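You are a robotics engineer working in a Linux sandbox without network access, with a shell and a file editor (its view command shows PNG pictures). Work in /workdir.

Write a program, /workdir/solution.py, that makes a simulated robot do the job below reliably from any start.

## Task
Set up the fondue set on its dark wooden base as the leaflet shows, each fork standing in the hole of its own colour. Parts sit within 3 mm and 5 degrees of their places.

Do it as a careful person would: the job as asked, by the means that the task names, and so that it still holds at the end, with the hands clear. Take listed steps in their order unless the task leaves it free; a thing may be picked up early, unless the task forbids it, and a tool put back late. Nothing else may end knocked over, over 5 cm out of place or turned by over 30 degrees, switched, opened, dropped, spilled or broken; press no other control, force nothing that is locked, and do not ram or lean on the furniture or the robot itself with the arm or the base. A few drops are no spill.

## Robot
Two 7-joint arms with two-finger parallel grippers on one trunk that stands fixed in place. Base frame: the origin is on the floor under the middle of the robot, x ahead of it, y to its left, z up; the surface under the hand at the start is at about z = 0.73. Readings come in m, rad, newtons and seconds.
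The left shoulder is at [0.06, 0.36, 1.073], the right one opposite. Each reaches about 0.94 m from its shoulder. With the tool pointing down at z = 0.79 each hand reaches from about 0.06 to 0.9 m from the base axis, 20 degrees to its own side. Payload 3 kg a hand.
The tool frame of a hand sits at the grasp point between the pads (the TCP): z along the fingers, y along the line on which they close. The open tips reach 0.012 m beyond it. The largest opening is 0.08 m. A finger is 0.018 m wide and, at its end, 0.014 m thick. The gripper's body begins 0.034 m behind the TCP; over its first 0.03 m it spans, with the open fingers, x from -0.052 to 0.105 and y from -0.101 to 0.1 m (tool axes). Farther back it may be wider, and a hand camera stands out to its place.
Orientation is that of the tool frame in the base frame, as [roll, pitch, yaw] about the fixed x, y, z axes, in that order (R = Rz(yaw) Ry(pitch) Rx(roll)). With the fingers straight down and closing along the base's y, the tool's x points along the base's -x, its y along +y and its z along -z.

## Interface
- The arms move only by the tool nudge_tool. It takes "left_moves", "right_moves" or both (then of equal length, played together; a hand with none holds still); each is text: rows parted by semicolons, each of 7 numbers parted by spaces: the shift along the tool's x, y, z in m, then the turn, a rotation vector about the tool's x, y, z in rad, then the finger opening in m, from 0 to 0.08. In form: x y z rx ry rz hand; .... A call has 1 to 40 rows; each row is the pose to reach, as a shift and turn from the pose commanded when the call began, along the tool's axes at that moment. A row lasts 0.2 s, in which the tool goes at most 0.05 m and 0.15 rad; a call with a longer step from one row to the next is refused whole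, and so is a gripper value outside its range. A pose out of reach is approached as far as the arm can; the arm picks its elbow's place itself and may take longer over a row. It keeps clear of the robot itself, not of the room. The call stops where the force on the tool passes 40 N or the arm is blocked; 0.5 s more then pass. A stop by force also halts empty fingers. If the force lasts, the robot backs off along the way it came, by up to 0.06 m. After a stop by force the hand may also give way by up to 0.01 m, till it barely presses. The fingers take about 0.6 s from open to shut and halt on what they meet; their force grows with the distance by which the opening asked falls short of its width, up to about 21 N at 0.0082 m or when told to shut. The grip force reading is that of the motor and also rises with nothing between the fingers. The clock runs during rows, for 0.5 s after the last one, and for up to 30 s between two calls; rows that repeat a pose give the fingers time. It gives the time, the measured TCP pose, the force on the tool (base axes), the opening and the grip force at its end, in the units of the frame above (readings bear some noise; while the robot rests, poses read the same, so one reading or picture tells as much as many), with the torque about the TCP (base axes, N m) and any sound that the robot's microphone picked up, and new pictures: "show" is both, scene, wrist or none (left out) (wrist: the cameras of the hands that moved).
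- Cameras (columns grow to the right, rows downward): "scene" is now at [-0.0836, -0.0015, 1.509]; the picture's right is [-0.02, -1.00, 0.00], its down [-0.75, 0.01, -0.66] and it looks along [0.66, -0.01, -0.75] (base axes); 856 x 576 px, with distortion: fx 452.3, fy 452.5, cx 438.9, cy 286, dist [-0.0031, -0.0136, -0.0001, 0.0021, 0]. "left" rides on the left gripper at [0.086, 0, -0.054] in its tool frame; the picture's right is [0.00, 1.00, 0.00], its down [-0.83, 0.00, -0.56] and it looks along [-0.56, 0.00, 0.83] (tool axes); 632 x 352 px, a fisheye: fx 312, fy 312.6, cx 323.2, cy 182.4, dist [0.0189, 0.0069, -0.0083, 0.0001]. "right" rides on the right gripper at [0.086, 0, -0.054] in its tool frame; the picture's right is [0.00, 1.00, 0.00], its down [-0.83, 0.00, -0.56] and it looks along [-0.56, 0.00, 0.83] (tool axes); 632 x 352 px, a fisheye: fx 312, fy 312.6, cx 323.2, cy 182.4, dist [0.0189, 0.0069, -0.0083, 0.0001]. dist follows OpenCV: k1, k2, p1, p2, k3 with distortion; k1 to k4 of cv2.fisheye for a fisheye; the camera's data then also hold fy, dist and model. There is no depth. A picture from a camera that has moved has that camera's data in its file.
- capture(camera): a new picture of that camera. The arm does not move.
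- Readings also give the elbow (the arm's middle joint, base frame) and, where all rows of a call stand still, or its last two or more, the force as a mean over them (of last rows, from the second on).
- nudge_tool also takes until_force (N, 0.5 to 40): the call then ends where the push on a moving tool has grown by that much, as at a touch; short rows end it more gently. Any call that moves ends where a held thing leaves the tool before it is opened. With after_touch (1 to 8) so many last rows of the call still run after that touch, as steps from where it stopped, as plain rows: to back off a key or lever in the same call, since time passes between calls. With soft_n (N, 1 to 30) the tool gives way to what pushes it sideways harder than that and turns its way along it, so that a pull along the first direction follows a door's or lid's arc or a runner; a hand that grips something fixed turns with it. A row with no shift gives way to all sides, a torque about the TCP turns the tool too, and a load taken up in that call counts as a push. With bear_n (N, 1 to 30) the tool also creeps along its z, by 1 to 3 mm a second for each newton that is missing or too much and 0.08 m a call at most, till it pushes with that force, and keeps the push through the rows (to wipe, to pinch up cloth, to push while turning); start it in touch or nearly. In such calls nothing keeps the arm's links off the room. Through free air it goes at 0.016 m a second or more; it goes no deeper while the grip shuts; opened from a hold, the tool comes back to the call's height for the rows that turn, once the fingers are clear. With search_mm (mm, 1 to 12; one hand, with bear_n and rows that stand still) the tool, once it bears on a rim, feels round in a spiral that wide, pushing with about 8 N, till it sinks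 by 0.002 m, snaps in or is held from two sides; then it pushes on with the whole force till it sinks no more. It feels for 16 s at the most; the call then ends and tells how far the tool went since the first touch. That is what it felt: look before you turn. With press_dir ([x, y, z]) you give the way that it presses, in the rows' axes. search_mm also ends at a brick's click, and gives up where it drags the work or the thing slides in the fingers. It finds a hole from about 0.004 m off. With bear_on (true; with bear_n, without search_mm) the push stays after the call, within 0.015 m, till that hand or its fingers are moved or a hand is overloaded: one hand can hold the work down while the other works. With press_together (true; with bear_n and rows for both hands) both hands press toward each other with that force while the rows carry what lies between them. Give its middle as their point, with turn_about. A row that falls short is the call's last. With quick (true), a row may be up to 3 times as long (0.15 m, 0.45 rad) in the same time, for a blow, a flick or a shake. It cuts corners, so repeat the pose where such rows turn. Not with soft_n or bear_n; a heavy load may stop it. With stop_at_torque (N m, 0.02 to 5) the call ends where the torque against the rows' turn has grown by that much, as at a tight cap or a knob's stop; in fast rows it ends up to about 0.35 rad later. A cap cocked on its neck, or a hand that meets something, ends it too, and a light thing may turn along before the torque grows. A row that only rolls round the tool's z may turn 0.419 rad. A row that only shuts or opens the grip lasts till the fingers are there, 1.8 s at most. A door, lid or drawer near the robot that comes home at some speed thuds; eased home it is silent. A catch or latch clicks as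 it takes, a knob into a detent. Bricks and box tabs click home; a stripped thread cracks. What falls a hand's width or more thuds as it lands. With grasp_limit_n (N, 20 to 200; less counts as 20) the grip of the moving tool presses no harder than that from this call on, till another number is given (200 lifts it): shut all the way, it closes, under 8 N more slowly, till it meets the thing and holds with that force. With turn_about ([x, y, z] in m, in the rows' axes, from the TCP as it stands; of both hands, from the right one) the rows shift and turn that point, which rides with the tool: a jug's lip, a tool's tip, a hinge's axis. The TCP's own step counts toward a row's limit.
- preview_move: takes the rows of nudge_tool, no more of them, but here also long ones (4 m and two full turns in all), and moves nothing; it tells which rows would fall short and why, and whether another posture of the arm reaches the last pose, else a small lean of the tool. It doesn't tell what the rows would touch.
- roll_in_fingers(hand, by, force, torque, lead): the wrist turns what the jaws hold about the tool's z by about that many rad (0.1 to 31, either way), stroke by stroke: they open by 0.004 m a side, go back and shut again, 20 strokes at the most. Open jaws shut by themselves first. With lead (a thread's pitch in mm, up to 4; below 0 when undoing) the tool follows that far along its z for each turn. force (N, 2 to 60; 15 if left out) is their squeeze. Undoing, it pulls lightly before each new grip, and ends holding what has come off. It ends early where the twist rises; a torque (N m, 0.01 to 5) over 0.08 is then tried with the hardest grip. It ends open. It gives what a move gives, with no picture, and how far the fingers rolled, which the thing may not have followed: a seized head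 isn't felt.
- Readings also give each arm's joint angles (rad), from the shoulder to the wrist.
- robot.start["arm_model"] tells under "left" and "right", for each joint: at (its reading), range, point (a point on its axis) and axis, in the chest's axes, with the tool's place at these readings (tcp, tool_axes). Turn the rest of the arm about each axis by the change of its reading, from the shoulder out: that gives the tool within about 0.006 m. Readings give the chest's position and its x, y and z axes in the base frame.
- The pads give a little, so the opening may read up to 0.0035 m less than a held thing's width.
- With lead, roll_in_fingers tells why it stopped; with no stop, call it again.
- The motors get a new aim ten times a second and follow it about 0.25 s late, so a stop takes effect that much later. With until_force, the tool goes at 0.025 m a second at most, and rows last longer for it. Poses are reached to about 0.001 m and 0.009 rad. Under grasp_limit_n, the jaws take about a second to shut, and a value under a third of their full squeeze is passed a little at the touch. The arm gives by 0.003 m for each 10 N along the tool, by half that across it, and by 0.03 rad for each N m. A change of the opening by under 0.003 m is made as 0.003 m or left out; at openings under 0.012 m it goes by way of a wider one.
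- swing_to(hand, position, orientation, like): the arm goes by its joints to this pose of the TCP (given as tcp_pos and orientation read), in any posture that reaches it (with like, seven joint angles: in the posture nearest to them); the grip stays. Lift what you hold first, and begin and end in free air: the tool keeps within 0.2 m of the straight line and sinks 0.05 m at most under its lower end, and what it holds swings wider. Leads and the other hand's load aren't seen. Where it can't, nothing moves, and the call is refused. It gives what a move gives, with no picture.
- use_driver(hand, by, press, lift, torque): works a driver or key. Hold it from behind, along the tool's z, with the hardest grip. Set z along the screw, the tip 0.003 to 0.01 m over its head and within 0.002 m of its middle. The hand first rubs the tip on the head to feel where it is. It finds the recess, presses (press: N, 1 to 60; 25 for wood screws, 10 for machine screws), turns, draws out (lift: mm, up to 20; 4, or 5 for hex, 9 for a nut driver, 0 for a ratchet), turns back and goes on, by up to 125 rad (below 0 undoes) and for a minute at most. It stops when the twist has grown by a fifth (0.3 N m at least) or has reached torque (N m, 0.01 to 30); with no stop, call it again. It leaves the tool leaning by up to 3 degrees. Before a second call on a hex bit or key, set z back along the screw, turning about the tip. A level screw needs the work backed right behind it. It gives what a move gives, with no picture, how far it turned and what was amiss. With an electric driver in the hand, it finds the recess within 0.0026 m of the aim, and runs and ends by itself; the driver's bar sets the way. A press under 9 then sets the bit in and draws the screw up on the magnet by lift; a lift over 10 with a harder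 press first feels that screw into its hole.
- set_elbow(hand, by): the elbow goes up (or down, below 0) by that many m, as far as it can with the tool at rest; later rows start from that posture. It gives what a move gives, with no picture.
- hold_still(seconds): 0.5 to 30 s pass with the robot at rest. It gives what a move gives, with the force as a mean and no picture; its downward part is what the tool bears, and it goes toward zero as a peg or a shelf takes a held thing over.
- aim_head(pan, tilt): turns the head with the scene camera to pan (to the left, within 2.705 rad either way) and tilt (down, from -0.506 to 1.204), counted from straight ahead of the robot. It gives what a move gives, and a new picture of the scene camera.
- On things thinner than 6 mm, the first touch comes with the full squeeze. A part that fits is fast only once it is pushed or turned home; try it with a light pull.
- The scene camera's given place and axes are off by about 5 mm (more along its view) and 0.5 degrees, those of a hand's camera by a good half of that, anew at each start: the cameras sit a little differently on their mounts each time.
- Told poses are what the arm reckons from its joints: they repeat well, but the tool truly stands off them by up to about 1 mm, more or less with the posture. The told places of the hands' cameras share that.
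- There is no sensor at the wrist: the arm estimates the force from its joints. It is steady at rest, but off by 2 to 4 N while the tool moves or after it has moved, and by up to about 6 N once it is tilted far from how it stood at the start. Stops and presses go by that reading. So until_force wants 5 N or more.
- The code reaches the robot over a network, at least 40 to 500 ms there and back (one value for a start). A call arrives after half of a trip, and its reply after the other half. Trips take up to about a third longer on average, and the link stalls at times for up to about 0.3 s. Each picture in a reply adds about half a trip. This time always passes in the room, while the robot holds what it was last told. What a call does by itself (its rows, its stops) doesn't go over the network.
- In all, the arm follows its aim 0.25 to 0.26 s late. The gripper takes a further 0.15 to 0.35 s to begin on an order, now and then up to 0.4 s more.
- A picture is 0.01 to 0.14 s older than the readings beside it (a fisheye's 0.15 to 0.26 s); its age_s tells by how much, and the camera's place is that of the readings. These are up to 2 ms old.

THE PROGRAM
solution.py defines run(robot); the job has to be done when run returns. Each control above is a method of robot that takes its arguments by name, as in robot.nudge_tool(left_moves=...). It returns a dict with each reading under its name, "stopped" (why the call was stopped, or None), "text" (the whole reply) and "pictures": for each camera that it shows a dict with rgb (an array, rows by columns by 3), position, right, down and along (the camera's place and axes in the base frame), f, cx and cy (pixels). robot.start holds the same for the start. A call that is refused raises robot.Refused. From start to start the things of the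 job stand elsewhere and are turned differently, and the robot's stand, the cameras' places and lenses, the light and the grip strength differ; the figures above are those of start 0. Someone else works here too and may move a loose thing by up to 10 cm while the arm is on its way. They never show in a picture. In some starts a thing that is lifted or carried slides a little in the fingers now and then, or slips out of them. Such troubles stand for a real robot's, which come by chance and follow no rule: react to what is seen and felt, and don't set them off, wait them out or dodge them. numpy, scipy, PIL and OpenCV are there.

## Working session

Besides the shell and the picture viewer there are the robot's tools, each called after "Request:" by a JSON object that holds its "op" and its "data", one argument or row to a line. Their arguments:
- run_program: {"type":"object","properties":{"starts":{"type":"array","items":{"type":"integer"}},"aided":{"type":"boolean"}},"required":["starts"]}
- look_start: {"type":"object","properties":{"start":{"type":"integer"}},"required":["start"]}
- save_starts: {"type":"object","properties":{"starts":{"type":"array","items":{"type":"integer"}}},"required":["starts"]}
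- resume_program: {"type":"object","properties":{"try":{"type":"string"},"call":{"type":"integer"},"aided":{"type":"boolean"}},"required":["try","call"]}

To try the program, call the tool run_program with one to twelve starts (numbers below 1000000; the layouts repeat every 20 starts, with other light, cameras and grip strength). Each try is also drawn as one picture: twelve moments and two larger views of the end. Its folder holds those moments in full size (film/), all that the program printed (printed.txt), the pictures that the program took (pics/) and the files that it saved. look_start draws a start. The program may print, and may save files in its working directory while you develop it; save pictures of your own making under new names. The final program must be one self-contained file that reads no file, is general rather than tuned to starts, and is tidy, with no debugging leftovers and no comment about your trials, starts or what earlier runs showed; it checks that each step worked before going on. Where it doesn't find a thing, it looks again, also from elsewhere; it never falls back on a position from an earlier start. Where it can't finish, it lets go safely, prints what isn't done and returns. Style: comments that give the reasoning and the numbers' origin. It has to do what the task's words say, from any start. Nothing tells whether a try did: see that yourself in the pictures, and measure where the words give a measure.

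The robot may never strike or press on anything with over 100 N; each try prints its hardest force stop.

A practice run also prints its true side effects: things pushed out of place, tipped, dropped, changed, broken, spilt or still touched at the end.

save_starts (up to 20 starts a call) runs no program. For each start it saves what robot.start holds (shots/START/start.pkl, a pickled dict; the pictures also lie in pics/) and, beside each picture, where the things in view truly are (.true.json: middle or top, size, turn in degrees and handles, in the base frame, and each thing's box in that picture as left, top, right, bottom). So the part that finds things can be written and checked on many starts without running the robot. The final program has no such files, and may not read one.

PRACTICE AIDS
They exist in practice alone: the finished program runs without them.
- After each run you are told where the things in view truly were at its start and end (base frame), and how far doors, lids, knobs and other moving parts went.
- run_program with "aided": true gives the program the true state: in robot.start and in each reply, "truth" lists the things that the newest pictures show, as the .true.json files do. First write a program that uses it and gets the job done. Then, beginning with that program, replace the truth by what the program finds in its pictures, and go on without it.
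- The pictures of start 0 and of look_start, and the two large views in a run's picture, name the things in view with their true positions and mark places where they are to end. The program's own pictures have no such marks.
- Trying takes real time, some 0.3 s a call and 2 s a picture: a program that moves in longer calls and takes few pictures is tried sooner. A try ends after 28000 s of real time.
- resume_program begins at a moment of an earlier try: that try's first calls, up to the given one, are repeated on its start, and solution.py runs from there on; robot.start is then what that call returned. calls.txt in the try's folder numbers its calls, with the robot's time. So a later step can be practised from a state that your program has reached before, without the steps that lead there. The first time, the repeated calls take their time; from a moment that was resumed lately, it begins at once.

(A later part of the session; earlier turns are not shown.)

```bash
cd /workdir; cat src/10_*; cat dev/harness.py
```

```text
import copy
import itertools
from contextlib import suppress
from functools import partial

import cv2
import numpy as np
from scipy.optimize import linear_sum_assignment
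from scipy.spatial import KDTree
from scipy.spatial.transform import Rotation

X, Y, Z = np.eye(3)


# ---------------------------------------------------------------------------------------------
# Poses
# ---------------------------------------------------------------------------------------------

def unit(v):
    v = np.asarray(v, float)
    return v / (np.linalg.norm(v, axis=-1, keepdims=True) + 1e-12)


def rot(vector):
    """Rotation matrix of a rotation vector."""
    return cv2.Rodrigues(np.asarray(vector, float))[0]


def rotvec(matrix):
    return Rotation.from_matrix(matrix).as_rotvec()


def wrap(angle, period=2 * np.pi):
    return (angle + period / 2) % period - period / 2


def heading(angle):
    return np.array([np.cos(angle), np.sin(angle), 0.0])


def swing(a, b):
    """The smallest rotation that takes direction a to direction b."""
    axis = np.cross(a, b)
    return rot(unit(axis) * np.arctan2(np.linalg.norm(axis), np.dot(a, b)))


class Pose:
    """A rigid placement: `a @ b` chains two, `a(points)` carries points into a's parent frame."""

    def __init__(self, p=(0, 0, 0), R=None):
        self.p = np.array(p, float)
        self.R = np.eye(3) if R is None else np.array(R, float)

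    def __matmul__(self, other):
        return Pose(self.p + self.R @ other.p, self.R @ other.R)

    def __call__(self, points):
        return np.asarray(points, float) @ self.R.T + self.p

    def inv(self):
        return Pose(-self.R.T @ self.p, self.R.T)

    def shifted(self, by):
        return Pose(self.p + by, self.R)

    def stepped(self, x):
        """Shifted by x[:3] and turned about its own origin by x[3:], both in its own axes."""
        return self @ Pose(x[:3], rot(x[3:6]))

    def toward(self, other, share):
        return Pose(self.p + share * (other.p - self.p),
                    self.R @ rot(share * rotvec(self.R.T @ other.R)))

    @property
    def axis(self):
        return self.R[:, 2]

    @property
    def tilt(self):
        return np.arccos(np.clip(self.R[2, 2], -1, 1))

    @property
    def yaw(self):
        level = swing(self.axis, Z) @ self.R
        return np.arctan2(level[1, 0], level[0, 0])


def upright(p, yaw=0.0):
    return Pose(p, rot(yaw * Z))


def spun(pose, angle):
    """Turned about its own axis."""
    return pose @ Pose(R=rot(angle * Z))


def carried(points, p, R):
    """Points (n, 3) placed at each of many poses (p, R)."""
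    turned = np.matmul(points.astype(np.float32), np.swapaxes(R, -1, -2).astype(np.float32))
    return turned + p[..., None, :].astype(np.float32)


def grid(*spans):
    """All points of a grid about zero; each span is (half of its length, step)."""
    ticks = [np.arange(-round(half / step), round(half / step) + 1) * step for half, step in spans]
    return np.stack(np.meshgrid(*ticks, indexing="ij"), -1)


def ring_points(radius, z, count, at=(0, 0)):
    angles = (np.arange(count) + 0.5) * 2 * np.pi / count
    return np.column_stack([at[0] + radius * np.cos(angles), at[1] + radius * np.sin(angles),
                            np.full(count, z)])


class Solid:
    """A body made of tubes about its z axis (inner radius, outer radius, bottom, top) and of
    boxes (low corner, high corner)."""

    def __init__(self, tubes=(), boxes=()):
        self.tubes = np.array(tubes, float).reshape(-1, 4)
        self.boxes = np.array(boxes, float).reshape(-1, 2, 3)

    def points(self, gap):
        """Points on its faces, at most `gap` apart."""
        def ticks(a, b):
            return np.linspace(a, b, int(np.ceil((b - a) / gap)) + 1)

        found = []
        for inner, outer, z0, z1 in self.tubes:
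            levels = [(r, z) for r in ticks(inner, outer) for z in (z0, z1)]
            levels += [(r, z) for r in (inner, outer) if r for z in ticks(z0, z1)[1:-1]]
            found += [ring_points(r, z, int(2 * np.pi * r / gap) + 1) for r, z in levels]
        for box, flat in itertools.product(self.boxes, range(3)):
            spans = [box[:, i] if i == flat else ticks(*box[:, i]) for i in range(3)]
            found.append(np.stack(np.meshgrid(*spans), -1).reshape(-1, 3))
        return np.concatenate(found)

    def hides(self, points, eye, skin=0.0005):
        """Whether the lines from `points` to `eye` pass deeper than `skin` through the body."""
        p = points[:, None]
        d = eye - p + 1e-12
        a, b = (self.boxes[:, 0] + skin - p) / d, (self.boxes[:, 1] - skin - p) / d
        in_box = np.maximum(np.minimum(a, b).max(-1), 0) < np.minimum(np.maximum(a, b).min(-1), 1)
        inner, outer, z0, z1 = self.tubes.T
        a, b = (z0 + skin - p[..., 2]) / d[..., 2], (z1 - skin - p[..., 2]) / d[..., 2]
        enter, leave = np.maximum(np.minimum(a, b), 0), np.minimum(np.maximum(a, b), 1)
        closest = -np.sum(p[..., :2] * d[..., :2], -1) / np.sum(d[..., :2] ** 2, -1)
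        first, last, least = (np.hypot(p[..., 0] + t * d[..., 0], p[..., 1] + t * d[..., 1])
                              for t in (enter, leave, np.clip(closest, enter, leave)))
        in_tube = (enter < leave) & (least < outer - skin) & (np.maximum(first, last) > inner + skin)
        return in_box.any(1) | in_tube.any(1)


# ---------------------------------------------------------------------------------------------
# Pictures, and fitting models to their edges
# ---------------------------------------------------------------------------------------------

class View:
    """A picture with its lens, its camera's pose (axes: right, down, along) and the placed
    solids that may stand in the line of sight."""

    def __init__(self, picture):
        self.rgb = np.asarray(picture["rgb"], np.float32)
        self.smooth = cv2.GaussianBlur(self.rgb, (0, 0), 0.7)
        self.focal = np.array([picture["f"], picture.get("fy", picture["f"])], float)
        self.centre = np.array([picture["cx"], picture["cy"]], float)
        self.dist = np.array(picture.get("dist", np.zeros(5)), float)
        self.fisheye = picture.get("model") == "fisheye"
        axes = np.column_stack([picture["right"], picture["down"], picture["along"]])
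        u, _, vt = np.linalg.svd(axes)
        self.pose = Pose(picture["position"], u @ vt)
        self.arm = None
        self.screens = []

    def behind(self, screens):
        view = copy.copy(self)
        view.screens = self.screens + screens
        return view

    def project(self, points):
        local = (np.asarray(points) - self.pose.p) @ self.pose.R
        x, y, z = local[..., 0], local[..., 1], local[..., 2]
        k = self.dist
        if self.fisheye:
            r = np.hypot(x, y) + 1e-12
            t = np.minimum(np.arctan2(r, z), 1.6)
            t2 = t * t
            s = t * (1 + t2 * (k[0] + t2 * (k[1] + t2 * (k[2] + t2 * k[3])))) / r
            u, v = x * s, y * s
        else:
            z = np.maximum(z, 1e-3)
            x, y = x / z, y / z
            r2 = np.minimum(x * x + y * y, 2.5)
            s = 1 + r2 * (k[0] + r2 * (k[1] + r2 * k[4]))
            u = x * s + 2 * k[2] * x * y + k[3] * (r2 + 2 * x * x)
            v = y * s + k[2] * (r2 + 2 * y * y) + 2 * k[3] * x * y
        return np.stack([u, v], -1) * self.focal + self.centre

    def read(self, pixels):
        """The colours at these pixel positions, interpolated."""
        flat = np.asarray(pixels, np.float32).reshape(-1, 2)
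        padded = np.zeros(((len(flat) // 1024 + 1) * 1024, 2), np.float32)
        padded[:len(flat)] = flat
        out = cv2.remap(self.smooth, padded.reshape(-1, 1024, 2), None, cv2.INTER_LINEAR,
                        borderMode=cv2.BORDER_REPLICATE)
        return out.reshape(-1, 3)[:len(flat)].reshape(np.shape(pixels)[:-1] + (3,))

    def frames(self, pixels):
        """Which pixels lie in the picture; a fisheye's corners are black from 1.1 f on."""
        size = np.array(self.rgb.shape[1::-1])
        inside = np.all((pixels > 3) & (pixels < size - 4), -1)
        if self.fisheye:
            inside &= np.linalg.norm(pixels - self.centre, axis=-1) < 1.1 * self.focal[0]
        return inside

    def sees(self, points):
        seen = self.frames(self.project(points))
        for pose, solid in self.screens:
            inverse = pose.inv()
            seen[seen] = ~solid.hides(inverse(points[seen]), inverse(self.pose.p))
        return seen

    def colours(self, points):
        """The colours of those points that are in sight."""
        return self.read(self.project(points[self.sees(points)]))


# An edge's contrast is the colour weighting that rises from its inner side to its outer side.
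ANY = np.zeros(3)
DARK_INSIDE = np.ones(3) / np.sqrt(3)
BRIGHT_INSIDE = -DARK_INSIDE


class Edges:
    """Sample points on a model's edges, each with its tangent, outward direction and contrast."""

    FIELDS = ("points", "tangents", "outward", "contrast")

    def __init__(self, points, tangents, outward, contrast=ANY):
        self.points = np.asarray(points, float)
        self.tangents, self.outward, self.contrast = (
            np.broadcast_to(a, self.points.shape) for a in (tangents, outward, contrast))

    @staticmethod
    def join(pieces):
        return Edges(*(np.concatenate([getattr(piece, name) for piece in pieces])
                       for name in Edges.FIELDS))

    def only(self, keep):
        return Edges(*(getattr(self, name)[keep] for name in self.FIELDS))

    def placed(self, pose):
        return Edges(pose(self.points), self.tangents @ pose.R.T, self.outward @ pose.R.T,
                     self.contrast)


def circle(radius, z, contrast=ANY, count=48, at=(0, 0)):
    outward = ring_points(1, 0, count)
    return Edges(ring_points(radius, z, count, at), np.cross(Z, outward), outward, contrast)


def line(a, b, outward, contrast=ANY, count=12):
    a, b = np.array(a, float), np.array(b, float)
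    return Edges(np.linspace(a, b, count), unit(b - a), outward, contrast)


def flanks(radius, z0, z1, eye, contrast=ANY, count=12):
    """The two outlines of a cylinder about the z axis, as seen from the point `eye`. Seen end on
    they get fewer points, about one for each pixel, lest one spot of the picture count many times."""
    bearing = np.arctan2(eye[1], eye[0])
    spread = np.arccos(min(radius / max(np.hypot(eye[0], eye[1]), 1e-6), 1.0))
    pieces = []
    for side in (heading(bearing + spread), heading(bearing - spread)):
        a, b = radius * side + z0 * Z, radius * side + z1 * Z
        pixels = int(300 * np.linalg.norm(unit(a - eye) - unit(b - eye))) + 1
        pieces.append(line(a, b, side, contrast, min(count, pixels) * (spread > 0.3)))
    return Edges.join(pieces)


def rim(radius, z, wall, face, eye, contrast=ANY, crease=None, count=48):
    """Where a round wall (1: it faces outward, -1: inward) meets a flat face (1: up, -1: down).

    Where just one of the two is seen, the rim stands against the background with `contrast`;
    where both are, it is a crease, which counts only if its contrast (from face to wall) is given.
    """
    ring = circle(radius, z, count=count)
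    sight = eye - ring.points
    wall_seen, face_seen = wall * np.sum(ring.outward * sight, 1) > 0, face * sight[:, 2] > 0
    both = (wall_seen & face_seen)[:, None]
    edges = Edges(ring.points, ring.tangents, wall * ring.outward + np.where(both, -face, face) * Z,
                  np.where(both, ANY if crease is None else crease, contrast))
    return edges.only((wall_seen != face_seen) | (both[:, 0] & (crease is not None)))


def fillet(radius, z, face, rounding, eye, contrast=ANY, count=48):
    """The outline of a rounded edge between an outer wall and a face (1: up, -1: down)."""
    ring = circle(radius - rounding, z - face * rounding, count=count)
    sight = eye - ring.points
    out, up = np.sum(ring.outward * sight, 1), face * sight[:, 2]
    # The angle, from the wall's normal toward the face's, at which the line of sight grazes it.
    graze = np.arccos(np.minimum(rounding / np.hypot(out, up), 1))
    angle = wrap(np.arctan2(up, out) + np.where(out > up, graze, -graze))[:, None]
    normals = np.cos(angle) * ring.outward + np.sin(angle) * face * Z
    edges = Edges(ring.points + rounding * normals, unit(np.cross(normals, sight)), normals, contrast)
    return edges.only((angle[:, 0] > 0) & (angle[:, 0] < np.pi / 2))


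def box_outline(low, high, eye, contrast=ANY, gap=0.004, rounding=0.0):
    """The edges of a box that stand against the background; they may be rounded."""
    low, high, axes = np.add(low, rounding), np.subtract(high, rounding), np.eye(3)
    pieces = []
    for i, j, k in ((0, 1, 2), (1, 2, 0), (2, 0, 1)):
        for sj, sk in itertools.product((-1, 1), repeat=2):
            corner = sj * axes[j] + sk * axes[k]
            middle = (low + high + corner * (high - low)) / 2
            if (sj * (eye - middle)[j] > 0) != (sk * (eye - middle)[k] > 0):
                outward = unit(np.cross(axes[i], eye - middle))
                outward *= np.sign(outward @ corner)
                middle, half = middle + rounding * outward, (high - low)[i] / 2
                pieces.append(line(middle - half * axes[i], middle + half * axes[i], outward,
                                   contrast, int(2 * half / gap) + 1))
    return Edges.join(pieces)


def edges_in_sight(view, outline, pose):
    """The model's edges that the view can see at this pose (in the model's frame), their
    normals in the picture, and their share of all the edges that face the camera."""
    edges = outline(pose.inv()(view.pose.p))
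    seen = view.sees(pose(edges.points))
    edges = edges.only(seen)
    placed = edges.placed(pose)
    pixels = view.project(placed.points)
    along = unit(view.project(placed.points + 1e-4 * placed.tangents) - pixels)
    normals = np.column_stack([along[:, 1], -along[:, 0]])
    out = view.project(placed.points + 1e-4 * placed.outward) - pixels
    normals *= np.where(np.sum(normals * out, 1) < 0, -1, 1)[:, None]
    return edges, normals, seen.sum() / max(len(seen), 1)


def edge_rise(inner, outer, contrast):
    """The step between the colours on an edge's two sides (..., 3), and the same as a share of
    their brightness. That makes an edge in the shade count like one in the light; the 25 grey
    levels added keep the grain of dark areas from counting."""
    step = outer - inner
    rise = np.where(contrast.any(-1), np.einsum("...c,...c", step, contrast),
                    np.sqrt(np.einsum("...c,...c", step, step)))
    return rise, rise / ((outer + inner) @ np.full(3, 1 / 6) + 25)


def score_edges(view, pixels, normals, contrast, gap):
    """From 0 to 1, how well sets of edge points (..., n, 2) lie within `gap` pixels of edges."""
    _, strength = edge_rise(view.read(pixels - gap * normals), view.read(pixels + gap * normals),
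                            contrast)
    found = np.tanh(np.maximum(strength, 0) / 0.4) * view.frames(pixels)
    return found.sum(-1) / max(len(normals), 1)


def match_edges(view, pixels, normals, contrast, reach):
    """Looks for each edge point up to `reach` pixels along its normal. Gives the pixels found
    and a weight from 0 (nothing there) to 1 (a clear edge)."""
    along = np.column_stack([-normals[:, 1], normals[:, 0]])
    steps = np.arange(-np.ceil(reach) - 1.5, np.ceil(reach) + 1.6, 0.5)
    probes = pixels[:, None] + steps[None, :, None] * normals[:, None]
    profile = np.mean([view.read(probes + s * along[:, None]) for s in (-1, 0, 1)], 0)
    rise, strength = edge_rise(profile[:, :-4], profile[:, 4:], contrast[:, None])
    steps, left, mid, right = steps[3:-3], rise[:, :-2], rise[:, 1:-1], rise[:, 2:]
    peaks = np.where((mid >= left) & (mid > right), np.maximum(strength[:, 1:-1], 0), 0)
    best = np.argmax(np.sqrt(peaks) * np.exp(-0.5 * (steps / reach) ** 2), 1)
    rows = np.arange(len(pixels))
    a, b, c = left[rows, best], mid[rows, best], right[rows, best]
    offset = steps[best] + 0.5 * np.clip(0.5 * (a - c) / (a - 2 * b + c - 1e-9), -0.5, 0.5)
    return pixels + offset[:, None] * normals, np.clip((peaks[rows, best] - 0.04) / 0.12, 0, 1)


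class Fit:
    """A fitted pose, the share of its visible edges that were found in place (support), the
    share that was visible, and a merit that also counts against straying from the guess."""

    def __init__(self, pose, support, in_view, oddness):
        self.pose, self.support, self.in_view = pose, support, in_view
        self.merit = support * min(in_view / 0.3, 1) - 0.004 * oddness


class Guess:
    """A pose and how far it may be off: three shifts and three turns (0 for what is known), in
    the axes and about the origin of `frame`, which is the pose itself if left out."""

    def __init__(self, pose, sigma, frame=None):
        self.frame = frame or pose
        self.relative = self.frame.inv() @ pose
        self.sigma = np.asarray(sigma, float)
        self.free = np.flatnonzero(self.sigma)

    def at(self, x):
        return self.frame.stepped(x) @ self.relative

    def oddness(self, x):
        return np.sum((x[..., self.free] / self.sigma[self.free]) ** 2, -1)


def refine(views, outline, guess, x=None, reaches=(4, 2.5, 2, 1.5)):
    """Moves a model from guess.at(x) until its edges lie on those of the pictures.

    outline(eye) gives the model's edges in its own frame for a camera at `eye` in that frame.
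    """
    x = np.zeros(6) if x is None else x.copy()
    free, sigma = guess.free, guess.sigma[guess.free]
    for reach in reaches:
        pose, matches, weights, shares = guess.at(x), [], [], []
        for view in views:
            edges, normals, share = edges_in_sight(view, outline, pose)
            found, weight = match_edges(view, view.project(pose(edges.points)), normals,
                                        edges.contrast, reach)
            matches.append((view, edges.points, found, normals))
            weights.append(weight)
            shares.append(share)

        def misses(x):
            pose = guess.at(x)
            return np.concatenate([np.sum((view.project(pose(points)) - found) * normals, 1)
                                   for view, points, found, normals in matches])

        weight, miss = np.concatenate(weights), misses(x)
        slopes = np.column_stack([(misses(x + 1e-5 * np.eye(6)[i]) - miss) / 1e-5 for i in free])
        step = np.zeros(len(free))
        for scale in (reach / 2, reach / 3, reach / 4, reach / 4):
            # Neighbouring points share their errors, so each counts as good to one pixel only.
            w = weight / (1 + ((miss + slopes @ step) / scale) ** 2) ** 2
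            step = -np.linalg.solve(slopes.T @ (w[:, None] * slopes) + np.diag(sigma ** -2.0),
                                    slopes.T @ (w * miss) + x[free] / sigma ** 2)
        x[free] += step
    support = np.sum(weight * (np.abs(misses(x)) < 1.0)) / max(len(weight), 1)
    return Fit(guess.at(x), support, max(shares), guess.oddness(x))


def search(views, outline, guess):
    """Like refine, for a guess that may be many pixels off: a population of poses drawn from
    it is bred toward the first view's edges, and its best is refined beside the guess itself."""
    view, random, count, kept = views[0], np.random.default_rng(0), 500, 40
    best = np.zeros((1, 6))
    for round_, gap in enumerate((4, 4, 3, 3, 2, 2, 1.5, 1.5)):
        edges, normals, _ = edges_in_sight(view, outline, guess.at(best[0] * (round_ > 3)))
        some = slice(None, None, len(normals) // 100 + 1)
        if round_:
            a, b, c = best[random.integers(len(best), size=(3, count))]
            x = a + random.random((count, 1)) * (b - c) * 0.7
            x += random.normal(size=x.shape) * guess.sigma * 0.15 * 0.7 ** round_
        else:
            x = random.normal(size=(3 * count, 6)) * guess.sigma
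        x = np.concatenate([best, x])
        points = carried(guess.relative(edges.points[some]), x[:, :3],
                         Rotation.from_rotvec(x[:, 3:]).as_matrix())
        scores = score_edges(view, view.project(guess.frame(points)), normals[some],
                             edges.contrast[some], gap) - 0.003 * guess.oddness(x)
        best = x[np.argsort(-scores)[:kept]]
    fits = [refine(views, outline, guess, x) for x in (None, best[0])]
    return max(fits, key=lambda fit: fit.merit)


# ======================= DEV HARNESS (not part of the final program) =======================
import pickle, time, traceback, json, os
np.set_printoptions(suppress=True, linewidth=220)
_NAMES={'burner cup':Cup,'burner crown':Crown,'stand leg':Leg,'pot ring':Ring,'cheese pot':Pot,'splash collar':Collar,'fondue fork':Fork}
def _mm(v,n=1): return np.round(np.asarray(v,float)*1e3,n)
class _Proxy:
    def __init__(s,robot): s.r=robot; s.start=robot.start; s.Refused=robot.Refused; s.n=0; s.log=[]; s.truth=robot.start.get('truth'); s.f=open('calls.pkl','wb'); pickle.dump(('start',{},robot.start),s.f)
    def __getattr__(s,name):
        def call(**k):
            s.n+=1; r=getattr(s.r,name)(**k); pickle.dump((name,k,r),s.f); s.f.flush()
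            if r.get('truth'): s.truth=r['truth']
            s.last=r
            side='left' if 'left_moves' in k else 'right' if 'right_moves' in k else None
            if side:
                o={a:b for a,b in k.items() if 'moves' not in a and a!='press_dir'}
                extra=r['text'] if (r['stopped'] and 'as much as was asked' not in r['stopped']) or 'search_mm' in k or 'out of reach' in r['text'] or 'hear' in r['text'] or 'sound' in r['text'] else ''
                print('   #%d t%.0f %s rows %d %s -> p %s F %s w %.1f %s %s'%(s.n,r['clock'],side[0].upper(),k[side+'_moves'].count(';')+1,o,_mm(r[side+'_tcp_pos']),np.round(r[side+'_contact_force'],1),r[side+'_gripper_width']*1e3,'TOUCH' if r['stopped'] else '',extra[:420].replace('\n',' | ')),flush=True)
            else: print('   #%d %s %s'%(s.n,name,k),flush=True)
            return r
        return call
_P=None;_J=None;_V=[]
def _kind_of(outline): return getattr(outline,'__self__',None)
_search=search
_Q=[None];_MUTE=[False]
def _log(fit,v,k,guess,tag=''):
    name=k.name if k else 'base'; g=guess.at(np.zeros(6)); t=''
    if k and _P.truth:
        c=fit.pose(k.middle); T=[u for u in _P.truth if _NAMES.get(u['name']) is type(k)]
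        if T: u=min(T,key=lambda u:np.linalg.norm(c-u['centre'])); t='| vs truth %s tilt %.1f yaw %.1f'%(_mm(c-u['centre']),u['tilt'],u['yaw'])
    if k and k.period: a,b=k.marks_found(v,fit.pose); tag+=' marks %.2f/%d'%(a/max(b,1),b)
    if k and not k.shows(v,fit): tag+=' NOSHOW'
    print('      fit[%d] %s sup %.2f view %.2f p %s d %s tilt %.1f yaw %.1f%s %s'%(len(_V),name,fit.support,fit.in_view,_mm(fit.pose.p),_mm(fit.pose.p-g.p),np.degrees(fit.pose.tilt),np.degrees(fit.pose.yaw),tag,t),flush=True)
    _V.append(0); pickle.dump(dict(call=_P.n,name=name,tint=getattr(k,'tint',None),support=fit.support,pose=(fit.pose.p,fit.pose.R),guess=(g.p,g.R),sigma=guess.sigma,frame=(guess.frame.p,guess.frame.R),cam=(v.pose.p,v.pose.R),screens=[(p.p,p.R,so.tubes,so.boxes) for p,so in v.screens]),_FF); _FF.flush()
def search(views,outline,guess):
    fit=_search(views,outline,guess); v=views[0]; k=_kind_of(outline)
    if v.fisheye and (k or outline is base_marks):
        if _Q[0] is not None: _Q[0].append((fit,v,k,guess))
        else: _log(fit,v,k,guess)
    return fit
_fr=fit_round
def fit_round(view,part,pose,*a):
    old,_Q[0]=_Q[0],[]
    try: fit=_fr(view,part,pose,*a)
    finally: _Q[0]=old
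    if view.fisheye and old is None: _log(fit,view,part,Guess(pose,np.ones(6)))
    return fit
_sh=Job.see_held
def _see(s,arm,view,part):
    _Q[0]=q=[]
    try: _sh(s,arm,view,part)
    finally: _Q[0]=None
    pose=arm.pose@part.in_hand; i=int(np.argmin([np.linalg.norm(f[0].pose.p-pose.p) for f in q])); f=q[i]
    _log(f[0],f[1],part,q[0][3],' held%d tcp %s'%(i,_mm(part.in_hand.inv().p)))
Job.see_held=_see
_plan=Job.plan
def _show(pl,tag): print('   %s %s %s score %.2f merit %.2f lean %.0f%s grip %s target %s'%(tag,pl.part.name,pl.arm.side,pl.score,pl.merit,np.degrees(np.arccos(-pl.tool.axis[2])),' SIDE' if pl.sideways else '',_mm((pl.source.inv()@pl.tool).p,0),_mm((_J.table.base.inv()@pl.target).p,0)))
def _pl(s,*a,**k): pl=_plan(s,*a,**k); _show(pl,'plan'); return pl
Job.plan=_pl
_grasp=Job.grasp
def _gr(s,pl): _show(pl,'GRASP'); _grasp(s,pl)
Job.grasp=_gr
_find=Table.find
def _fi(s,view,part,*a):
    _Q[0]=[]; t=time.process_time(); _MUTE[0]=True
    try: ok=_find(s,view,part,*a)
    finally: _Q[0]=None; _MUTE[0]=False
    print('   find %s %s %.0fs'%(part.name,ok,time.process_time()-t))
    if ok:
        v=view.behind(s.screens(part)); g=Guess(s.base@part.pose,np.full(6,1e-5)); _log(refine([v],part.outline,g,reaches=(1.5,)),v,part,g,' FOUND')
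    return ok
Table.find=_fi
_ff=fit_rod
def fit_rod(view,part,pose,sg):
    old,_Q[0]=_Q[0],[]
    try: fit=_ff(view,part,pose,sg)
    finally: _Q[0]=old
    if old is None: _log(fit,view,part,Guess(pose,np.ones(6)),' loose')
    return fit
# ---- practice drops: OPTS['drop'] maps a part's name to the shares of its carries at which the fingers open
_COUNT={}
_follow=Arm.follow
_insert=Job.insert
_DROP=[None]
def _ins(s,arm,part,target):
    q=OPTS.get('drop',{}).get(part.name,[]); n=_COUNT.get(part.name,0)
    if part.tries==1 and not part.fallen:
        _COUNT[part.name]=n+1
        if n<len(q) and q[n] is not None: _DROP[0]=q[n]
    _insert(s,arm,part,target)
def _fo(arm,route):
    if _DROP[0] is None or arm.opening: return _follow(arm,route)
    share,_DROP[0]=_DROP[0],None; k=max(int(share*len(route)),1); arm.run(route[:k]); w=arm.width
    arm.opening=min(w+.014,.08); arm.run(straight([arm.pose,route[min(k+1,len(route)-1)]],.012)+[route[min(k+1,len(route)-1)]]*2); arm.set_opening(0.0)
    print('PRACTICE DROP'); raise Trouble('practice drop')
Job.insert=_ins; Arm.follow=_fo
_lay=Job.lay_out_steps
def _l(s):
    _lay(s)
    if OPTS.get('only'): s.steps=[p for i,p in enumerate(s.steps) if i in OPTS['only']]
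Job.lay_out_steps=_l
def _pz(p): return None if p is None else (p.p,p.R)
def _zp(p): return None if p is None else Pose(*p)
_carry=Job.carry
def _ca(s,part):
    T=s.table; ix=T.parts.index
    pickle.dump(dict(base=_pz(T.base),leaflet=_pz(T.leaflet),clutter=T.clutter,head=_pz(s.head_error),arms=[(_pz(a.mount_error),a.opening) for a in s.arms],steps=[ix(p) for p in s.steps],
        parts=[dict(kind=type(p).__name__,pose=_pz(p.pose),seat=_pz(p.seat),tint=getattr(p,'tint',None),allowed=p.allowed,lost=p.lost,fallen=p.fallen,rests=[ix(q) for q in p.rests_on]) for p in T.parts]),open('state_%03d.pkl'%_P.n,'wb'))
    _carry(s,part)
Job.carry=_ca
def _restore(s,path):
    d=pickle.load(open(path,'rb')); T=s.table=Table(_zp(d['base']),Pose()); T.leaflet=_zp(d['leaflet']); T.clutter=d['clutter']; s.head_error=_zp(d['head'])
    for a,(m,o) in zip(s.arms,d['arms']): a.mount_error=_zp(m); a.opening=o
    T.parts=[globals()[q['kind']](_zp(q['pose'])) for q in d['parts']]
    for p,q in zip(T.parts,d['parts']): p.seat=_zp(q['seat']); p.tint=q['tint']; p.allowed=q['allowed']; p.lost=q['lost']; p.fallen=q['fallen']; p.rests_on=[T.parts[i] for i in q['rests']]
    s.steps=[T.parts[i] for i in d['steps']]
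if OPTS.get('state'):
    def _w(s):
        _restore(s,OPTS['state']); s.assemble(s.steps[:OPTS.get('upto',14)])
    Job.work=_w
elif OPTS.get('only'):
    def _w(s):
        s.survey(); s.lay_out_steps(); s.assemble(s.steps)
    Job.work=_w
def _trace(name):
    f=getattr(Job,name)
    def g(s,*a,**k):
        print('%s %s'%(name.upper(),' '.join(x.name for x in a if isinstance(x,Part))),flush=True); r=f(s,*a,**k)
        if name in('carry',):
            p=[x for x in a if isinstance(x,Part)][0]
            if p.pose is not None and p.seat is not None: o=p.seat.inv()@p.pose; print('   => %s off %s tilt %.1f yaw %.1f misfit %s'%(p.name,_mm(o(p.middle)-p.middle),np.degrees(o.tilt),np.degrees(o.yaw),round(p.misfit,2)))
        return r
    setattr(Job,name,g)
for _n in('survey','seek','assign_forks','hand_over','put_back','insert','carry','review','stand'):
    if hasattr(Job,_n): _trace(_n)
_init=Job.__init__
def _i(s,r):
    global _J; _J=s; _init(s,r)
Job.__init__=_i
_cal=Arm.calibrate
def _c(s): _cal(s); print('   calib',s.side,'%.2f'%s.mount_support,_mm(s.mount_error.p),np.round(rotvec(s.mount_error.R),4))
Arm.calibrate=_c
_T=[]
def _ti(s,*a): Exception.__init__(s,*a); _T.append('#%d %s'%(_P.n,str(a[0])[:70]))
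Trouble.__init__=_ti
_run=run
def run(robot):
    global _P,_FF
    import sys; out=sys.stdout; sys.stdout=open('log.txt','w')
    _P=_Proxy(robot); _FF=open('fits.pkl','wb'); t=time.time(); tb=''
    try: _run(_P)
    except Exception: tb=traceback.format_exc(); print(tb)
    print('END calls %d real %.0f s cpu %.0f s'%(_P.n,time.time()-t,time.process_time()))
    sys.stdout.close(); sys.stdout=out
    print(tb[-700:],'TROUBLES',_T,'misfits',' '.join('%s%.1f'%(p.name[:2],p.misfit) for p in _J.steps),[l for l in open('log.txt') if l.startswith('Not done')])
```

```bash
cd /workdir; cat src/20_* 
```

```text
# ---------------------------------------------------------------------------------------------
# The hands, and the room that they need
# ---------------------------------------------------------------------------------------------

def fingers(opening):
    """Pad, slanted shank and root of both fingers, in the tool frame."""
    half = opening / 2
    left = [((-0.009, half, -0.012), (0.009, half + 0.014, 0.012)),
            ((-0.010, half + 0.002, -0.021), (0.010, half + 0.021, -0.012)),
            ((-0.010, half + 0.008, -0.034), (0.010, half + 0.027, -0.021))]
    return Solid(boxes=left + [((a[0], -b[1], a[2]), (b[0], -a[1], b[2])) for a, b in left])


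def pad_outline(opening):
    """Edges of the black pads and of their white shanks, as the hand camera sees them. The sizes
    were fitted to pictures of many cameras, whose mounts' errors average out."""
    front, top, tip, seam, back = 0.00875, -0.00595, 0.009, 0.0092, 0.0141
    pieces = []
    for mirror in ((1, 1, 1), (1, -1, 1)):
        for a, b, outward, contrast, count in (
                ((front, seam, top + 0.002), (front, seam, tip - 0.002), Y, DARK_INSIDE, 14),
                ((0.007, seam - 0.001, top), (-0.007, seam - 0.001, top), Y, DARK_INSIDE, 10),
                ((front, 0.001, tip), (front, seam - 0.001, tip), Z, DARK_INSIDE, 8),
                ((front, seam + 0.001, tip), (front, back - 0.001, tip), Z, ANY, 3),
                ((front, 0.002, top), (front, seam - 0.001, top), -Z, ANY, 6),
                ((front, back, top + 0.004), (front, back, tip - 0.002), Y, ANY, 10)):
            a, b = (np.add(p, opening / 2 * Y) * mirror for p in (a, b))
            pieces.append(line(a, b, outward * mirror, contrast, count))
    return Edges.join(pieces)


# The hand in its tool frame, measured in side views: the body; then the box on its back, the
# camera, its strut, and the arm's last link.
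PALM = ((-0.024, -0.103, -0.112), (0.024, 0.103, -0.034))
HAND = Solid([(0.046, 0.046, -0.20, -0.107)],
             [PALM, ((-0.053, -0.018, -0.082), (-0.025, 0.018, -0.040)),
              ((0.078, -0.017, -0.082), (0.112, 0.017, -0.046)),
              ((0.024, -0.007, -0.098), (0.078, 0.007, -0.070))])
HAND_SKIN = HAND.points(0.014)
# The hand camera's nominal place on the tool: it looks 34.2 degrees back toward the fingers.
CAMERA_MOUNT = Pose((0.086, 0, -0.054), rot(-0.5971 * Y) @ rot(np.pi / 2 * Z))

# The clearance that is ample, (sideways, below). The wrist's is large because the arm picks its
# elbow's place itself, which moves the wrist by a few cm.
AMPLE_FINGERS, AMPLE_HAND, AMPLE_WRIST = (0.0075, 0.003), (0.02, 0.012), (0.04, 0.04)
AMPLE_UNDER_WAY = (0.015, 0.015)


class HeightMap:
    """How high the things on the table stand at each place. The hand always comes from above,
    so whatever is under a thing's top counts as solid. `clutter` is a second such map, of things
    whose heights are only guessed."""

    CELL = 0.0025
    ORIGIN = np.array([0.0, -1.0])
    SHAPE = (520, 800)

    def __init__(self, level, clutter=None):
        self.heights = np.full(self.SHAPE, level, np.float32)
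        self.clutter = clutter or self
        self.grown = {}

    @classmethod
    def places(cls, z):
        xy = np.moveaxis(np.indices(cls.SHAPE), 0, -1) * cls.CELL + cls.ORIGIN
        return np.dstack([xy, np.full(cls.SHAPE, z)])

    @classmethod
    def cells(cls, points):
        return tuple(np.clip(((points[..., i] - float(cls.ORIGIN[i])) / cls.CELL + 0.5)
                             .astype(np.int32), 0, cls.SHAPE[i] - 1) for i in range(2))

    def add(self, points):
        """Raises the map to these surface points, which lie closer together than its cells."""
        np.maximum.at(self.heights, self.cells(points), points[:, 2].astype(np.float32))
        self.grown = {}

    def within(self, margin):
        """The map of the greatest heights within `margin`."""
        radius = int(round(margin / self.CELL))
        if radius not in self.grown:
            disc = cv2.getStructuringElement(cv2.MORPH_ELLIPSE, (2 * radius + 1,) * 2)
            self.grown[radius] = cv2.dilate(self.heights, disc)
        return self.grown[radius]

    def gap(self, points, margin=0.0):
        """How far each set of points (..., n, 3) stands above everything within `margin`."""
        return np.min(points[..., 2] - self.within(margin)[self.cells(points)], -1)

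    def room(self, points, ample):
        """Clearance of each set of points as a share of `ample`: 1 at most, and below 0 where
        they are inside something."""
        cells, (sideways, below) = self.cells(points), ample
        gaps = {share: np.min(points[..., 2] - self.within(share * sideways)[cells], -1)
                for share in (0.33, 0.67, 1.0)}
        return np.max([np.minimum(share, gap / below) for share, gap in gaps.items()], 0)


# ---------------------------------------------------------------------------------------------
# The arms
# ---------------------------------------------------------------------------------------------

DOWN = np.diag([-1.0, 1.0, -1.0])
FULL_OPENING = 0.08
# Lengths from the arm model: TCP to the wrist's level, the wrist's sideways step, shoulder to
# elbow, elbow to wrist, and the angle by which the forearm's axis misses the elbow.
WRIST_BACK, WRIST_STEP, UPPER_ARM, FOREARM, FOREARM_SKEW = 0.207, 0.088, 0.3266, 0.3928, 0.2116
LONGEST_REACH = 0.708           # 11 mm short of the stretched arm
# Wrist and forearm, as the head camera shows them, are covered by balls of 52 mm radius. Their
# centres: (along the wrist's hinge toward the other arm, back along the forearm).
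WRIST_BALLS = ((0, 0), (0.04, 0), (0.08, 0), (0.075, 0.06), (0.055, 0.12), (0.02, 0.18), (0, 0.24))
WRIST_DOME = 0.052 * np.concatenate([ring_points(np.sin(t), -np.cos(t), count)
                                     for t, count in ((0, 1), (0.5, 6), (1.0, 10), (1.5, 12))])


def tool_turn(yaw, lean=0.0):
    """Fingers down, camera behind them when seen along `yaw`; lean tips them away from it."""
    return rot(yaw * Z) @ rot(-lean * Y) @ DOWN


class Posture:
    """Where wrist and forearm stand for tool poses (p, R), with the elbow up."""

    def __init__(self, arm, p, R):
        z = R[..., 2]
        hub = p - WRIST_BACK * z
        outward = unit((hub - arm.shoulder) * [1, 1, 0])
        forearm = unit(outward - 0.5 * Z)
        for _ in range(4):
            step = unit(forearm - np.sum(forearm * z, -1, keepdims=True) * z)
            wrist = hub - WRIST_STEP * step
            reach = np.linalg.norm(wrist - arm.shoulder, axis=-1, keepdims=True)
            ahead = (wrist - arm.shoulder) / reach
            up = unit(Z - ahead[..., 2:] * ahead)
            cosine = (FOREARM ** 2 + reach ** 2 - UPPER_ARM ** 2) / (2 * FOREARM * reach)
            slope = np.arccos(np.clip(cosine, -1, 1)) + FOREARM_SKEW
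            forearm = np.cos(slope) * ahead - np.sin(slope) * up
        self.wrist, self.forearm, self.reach = wrist, forearm, reach[..., 0]
        self.hinge = -arm.mirror * np.cross(z, step)
        bend = (np.arccos(np.clip(np.sum(forearm * z, -1), -1, 1))
                * np.sign(np.sum(step * outward, -1)))
        # The last joint reads 0 with the camera toward the wrist; the two arms are mirrored.
        roll = arm.mirror * np.arctan2(np.sum(step * R[..., 1], -1), -np.sum(step * R[..., 0], -1))
        middle, half_range = np.mean(arm.roll_range), np.ptp(arm.roll_range) / 2
        self.roll = middle + wrap(roll - middle)
        # 1 is comfortable and 0 the limit: of the arm's length, of folding it (0.26 m), of the
        # wrist coming straight (its two rolls then line up), and of the last joint's range.
        self.ease = np.minimum.reduce([
            (LONGEST_REACH - self.reach) / 0.03, (self.reach - 0.26) / 0.04,
            (bend - 0.25) / 0.2, (half_range - 0.25 - np.abs(self.roll - middle)) / 0.2,
            np.ones_like(self.reach)])

    def skin(self):
        """Points on the underside of the wrist and of the forearm's last 0.24 m."""
        centres = [self.wrist + a * self.hinge - b * self.forearm for a, b in WRIST_BALLS]
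        points = np.stack(centres, -2)[..., None, :] + WRIST_DOME
        return points.reshape(*self.reach.shape, len(centres) * len(WRIST_DOME), 3).astype(np.float32)


def straight(poses, stride):
    """Rows that lead from pose to pose in even steps of at most `stride` m, or 5 rad for each m
    of it."""
    efforts = np.cumsum([0] + [max(np.linalg.norm(b.p - a.p), 1e-9,
                                   np.linalg.norm(rotvec(a.R.T @ b.R)) / 5) / stride
                               for a, b in zip(poses, poses[1:])])
    marks = np.interp(np.linspace(0, efforts[-1], int(efforts[-1]) + 2)[1:-1], efforts,
                      np.arange(len(poses)))
    return [poses[int(mark)].toward(poses[int(mark) + 1], mark % 1) for mark in marks] + [poses[-1]]


class Trouble(Exception):
    """Something did not go as planned; the text says what."""


class Arm:
    """One arm with its hand camera. Every move is reckoned from the measured pose, so that the
    small steady gap between that and the commanded one drops out."""

    def __init__(self, robot, side):
        self.robot, self.side = robot, side
        self.mirror = -1 if side == "left" else 1
        start = robot.start
        model = start["arm_model"][side]
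        self.shoulder = np.add(start["chest position"], model["point"][0])
        self.roll_range = model["range"][6]
        self.take_readings(start)
        self.opening = FULL_OPENING
        self.mount_error, self.mount_support = Pose(), 0.0

    def take_readings(self, reply):
        self.reply = reply
        angles = reply[self.side + "_orientation"]
        self.pose = Pose(reply[self.side + "_tcp_pos"],
                         Rotation.from_euler("xyz", angles).as_matrix())
        self.width = reply[self.side + "_gripper_width"]

    def run(self, poses, show=False, **options):
        """Plays these poses as rows. Tells whether a touch that was asked for ended them."""
        origin = self.pose
        while poses:
            steps = [origin.inv() @ pose for pose in poses[:40]]
            turns = [rotvec(step.R) for step in steps]
            # A rotation vector flips at half a turn, so a call ends well before that.
            count = next((i for i, t in enumerate(turns) if np.linalg.norm(t) > 2.6), len(turns))
            rows = [" ".join(f"{v:.6f}" for v in (*step.p, *turn, self.opening))
                    for step, turn in zip(steps[:count], turns)]
            if show and count == len(poses):
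                options["show"] = "wrist"
            try:
                reply = self.robot.nudge_tool(**{self.side + "_moves": ";".join(rows)}, **options)
            except self.robot.Refused as refusal:
                raise Trouble(f"a move was refused: {refusal}") from refusal
            self.take_readings(reply)
            stopped = reply["stopped"] or ""
            if "as much as was asked" in stopped or "it sank" in stopped:
                return True
            if stopped or "out of reach" in reply["text"]:
                raise Trouble(stopped or f"the {self.side} arm fell short")
            origin, poses = poses[count - 1], poses[count:]
        return False

    def glide(self, goal, stride=0.015, show=False, **options):
        """A straight move at `stride` m a row. The arm follows 0.25 s late and a picture is as
        much older again, so two rows that stand still come before one."""
        return self.run(straight([self.pose, goal], stride) + [goal] * (2 * show), show, **options)

    def follow(self, route):
        """Plays a route and gives the view from its end."""
        self.run(route + route[-1:] * 2, show=True)
        return self.view()

    def set_opening(self, opening):
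        if opening != self.opening:
            self.opening = opening
            self.run([self.pose] * 3)

    def is_near(self, goal):
        off = self.pose.inv() @ goal
        return np.linalg.norm(off.p) < 0.02 and np.linalg.norm(rotvec(off.R)) < 0.2

    def holds(self, part):
        return self.opening == 0 and part.widths[0] < self.width < part.widths[1]

    def view(self):
        """The hand camera's picture, from the last reply if it came with one."""
        picture = self.reply.get("pictures", {}).get(self.side)
        if picture is None:
            picture = self.robot.capture(camera=self.side)["pictures"][self.side]
        view = View(picture)
        self.pose = view.pose @ CAMERA_MOUNT.inv()
        view.pose, view.arm = view.pose @ self.mount_error, self
        view.screens = [(self.pose, fingers(self.width)), (self.pose, Solid(boxes=[PALM]))]
        return view

    def calibrate(self):
        """Finds how the camera sits on its mount from where it sees the wide open fingers, whose
        place is known. The try in which most of their outline agreed is kept."""
        view, pads = self.view(), pad_outline(self.width)
        view.pose, view.screens = CAMERA_MOUNT, []
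        # The mount is off by some 3 mm and 0.25 degrees, and more along the line of sight.
        guess = Guess(Pose(), [0.003, 0.003, 0.004, 0.004, 0.004, 0.004], CAMERA_MOUNT)
        fit = search([view], lambda eye: pads, guess)
        if fit.support > self.mount_support:
            self.mount_error = CAMERA_MOUNT.inv() @ fit.pose.inv() @ CAMERA_MOUNT
            self.mount_support = fit.support

    def score(self, heights, p, R, opening):
        """How well the arm can stand at many tool poses: the least of its ease and of the
        clearances of fingers, hand and wrist, each 1 where ample."""
        score = Posture(self, p, R).ease
        for skin, ample in ((fingers(opening).points(0.007), AMPLE_FINGERS),
                            (HAND_SKIN, AMPLE_HAND), (None, AMPLE_WRIST)):
            ok = score > 0
            points = Posture(self, p[ok], R[ok]).skin() if skin is None else carried(skin, p[ok], R[ok])
            score[ok] = np.minimum(score[ok], heights.room(points, ample))
        return score
```

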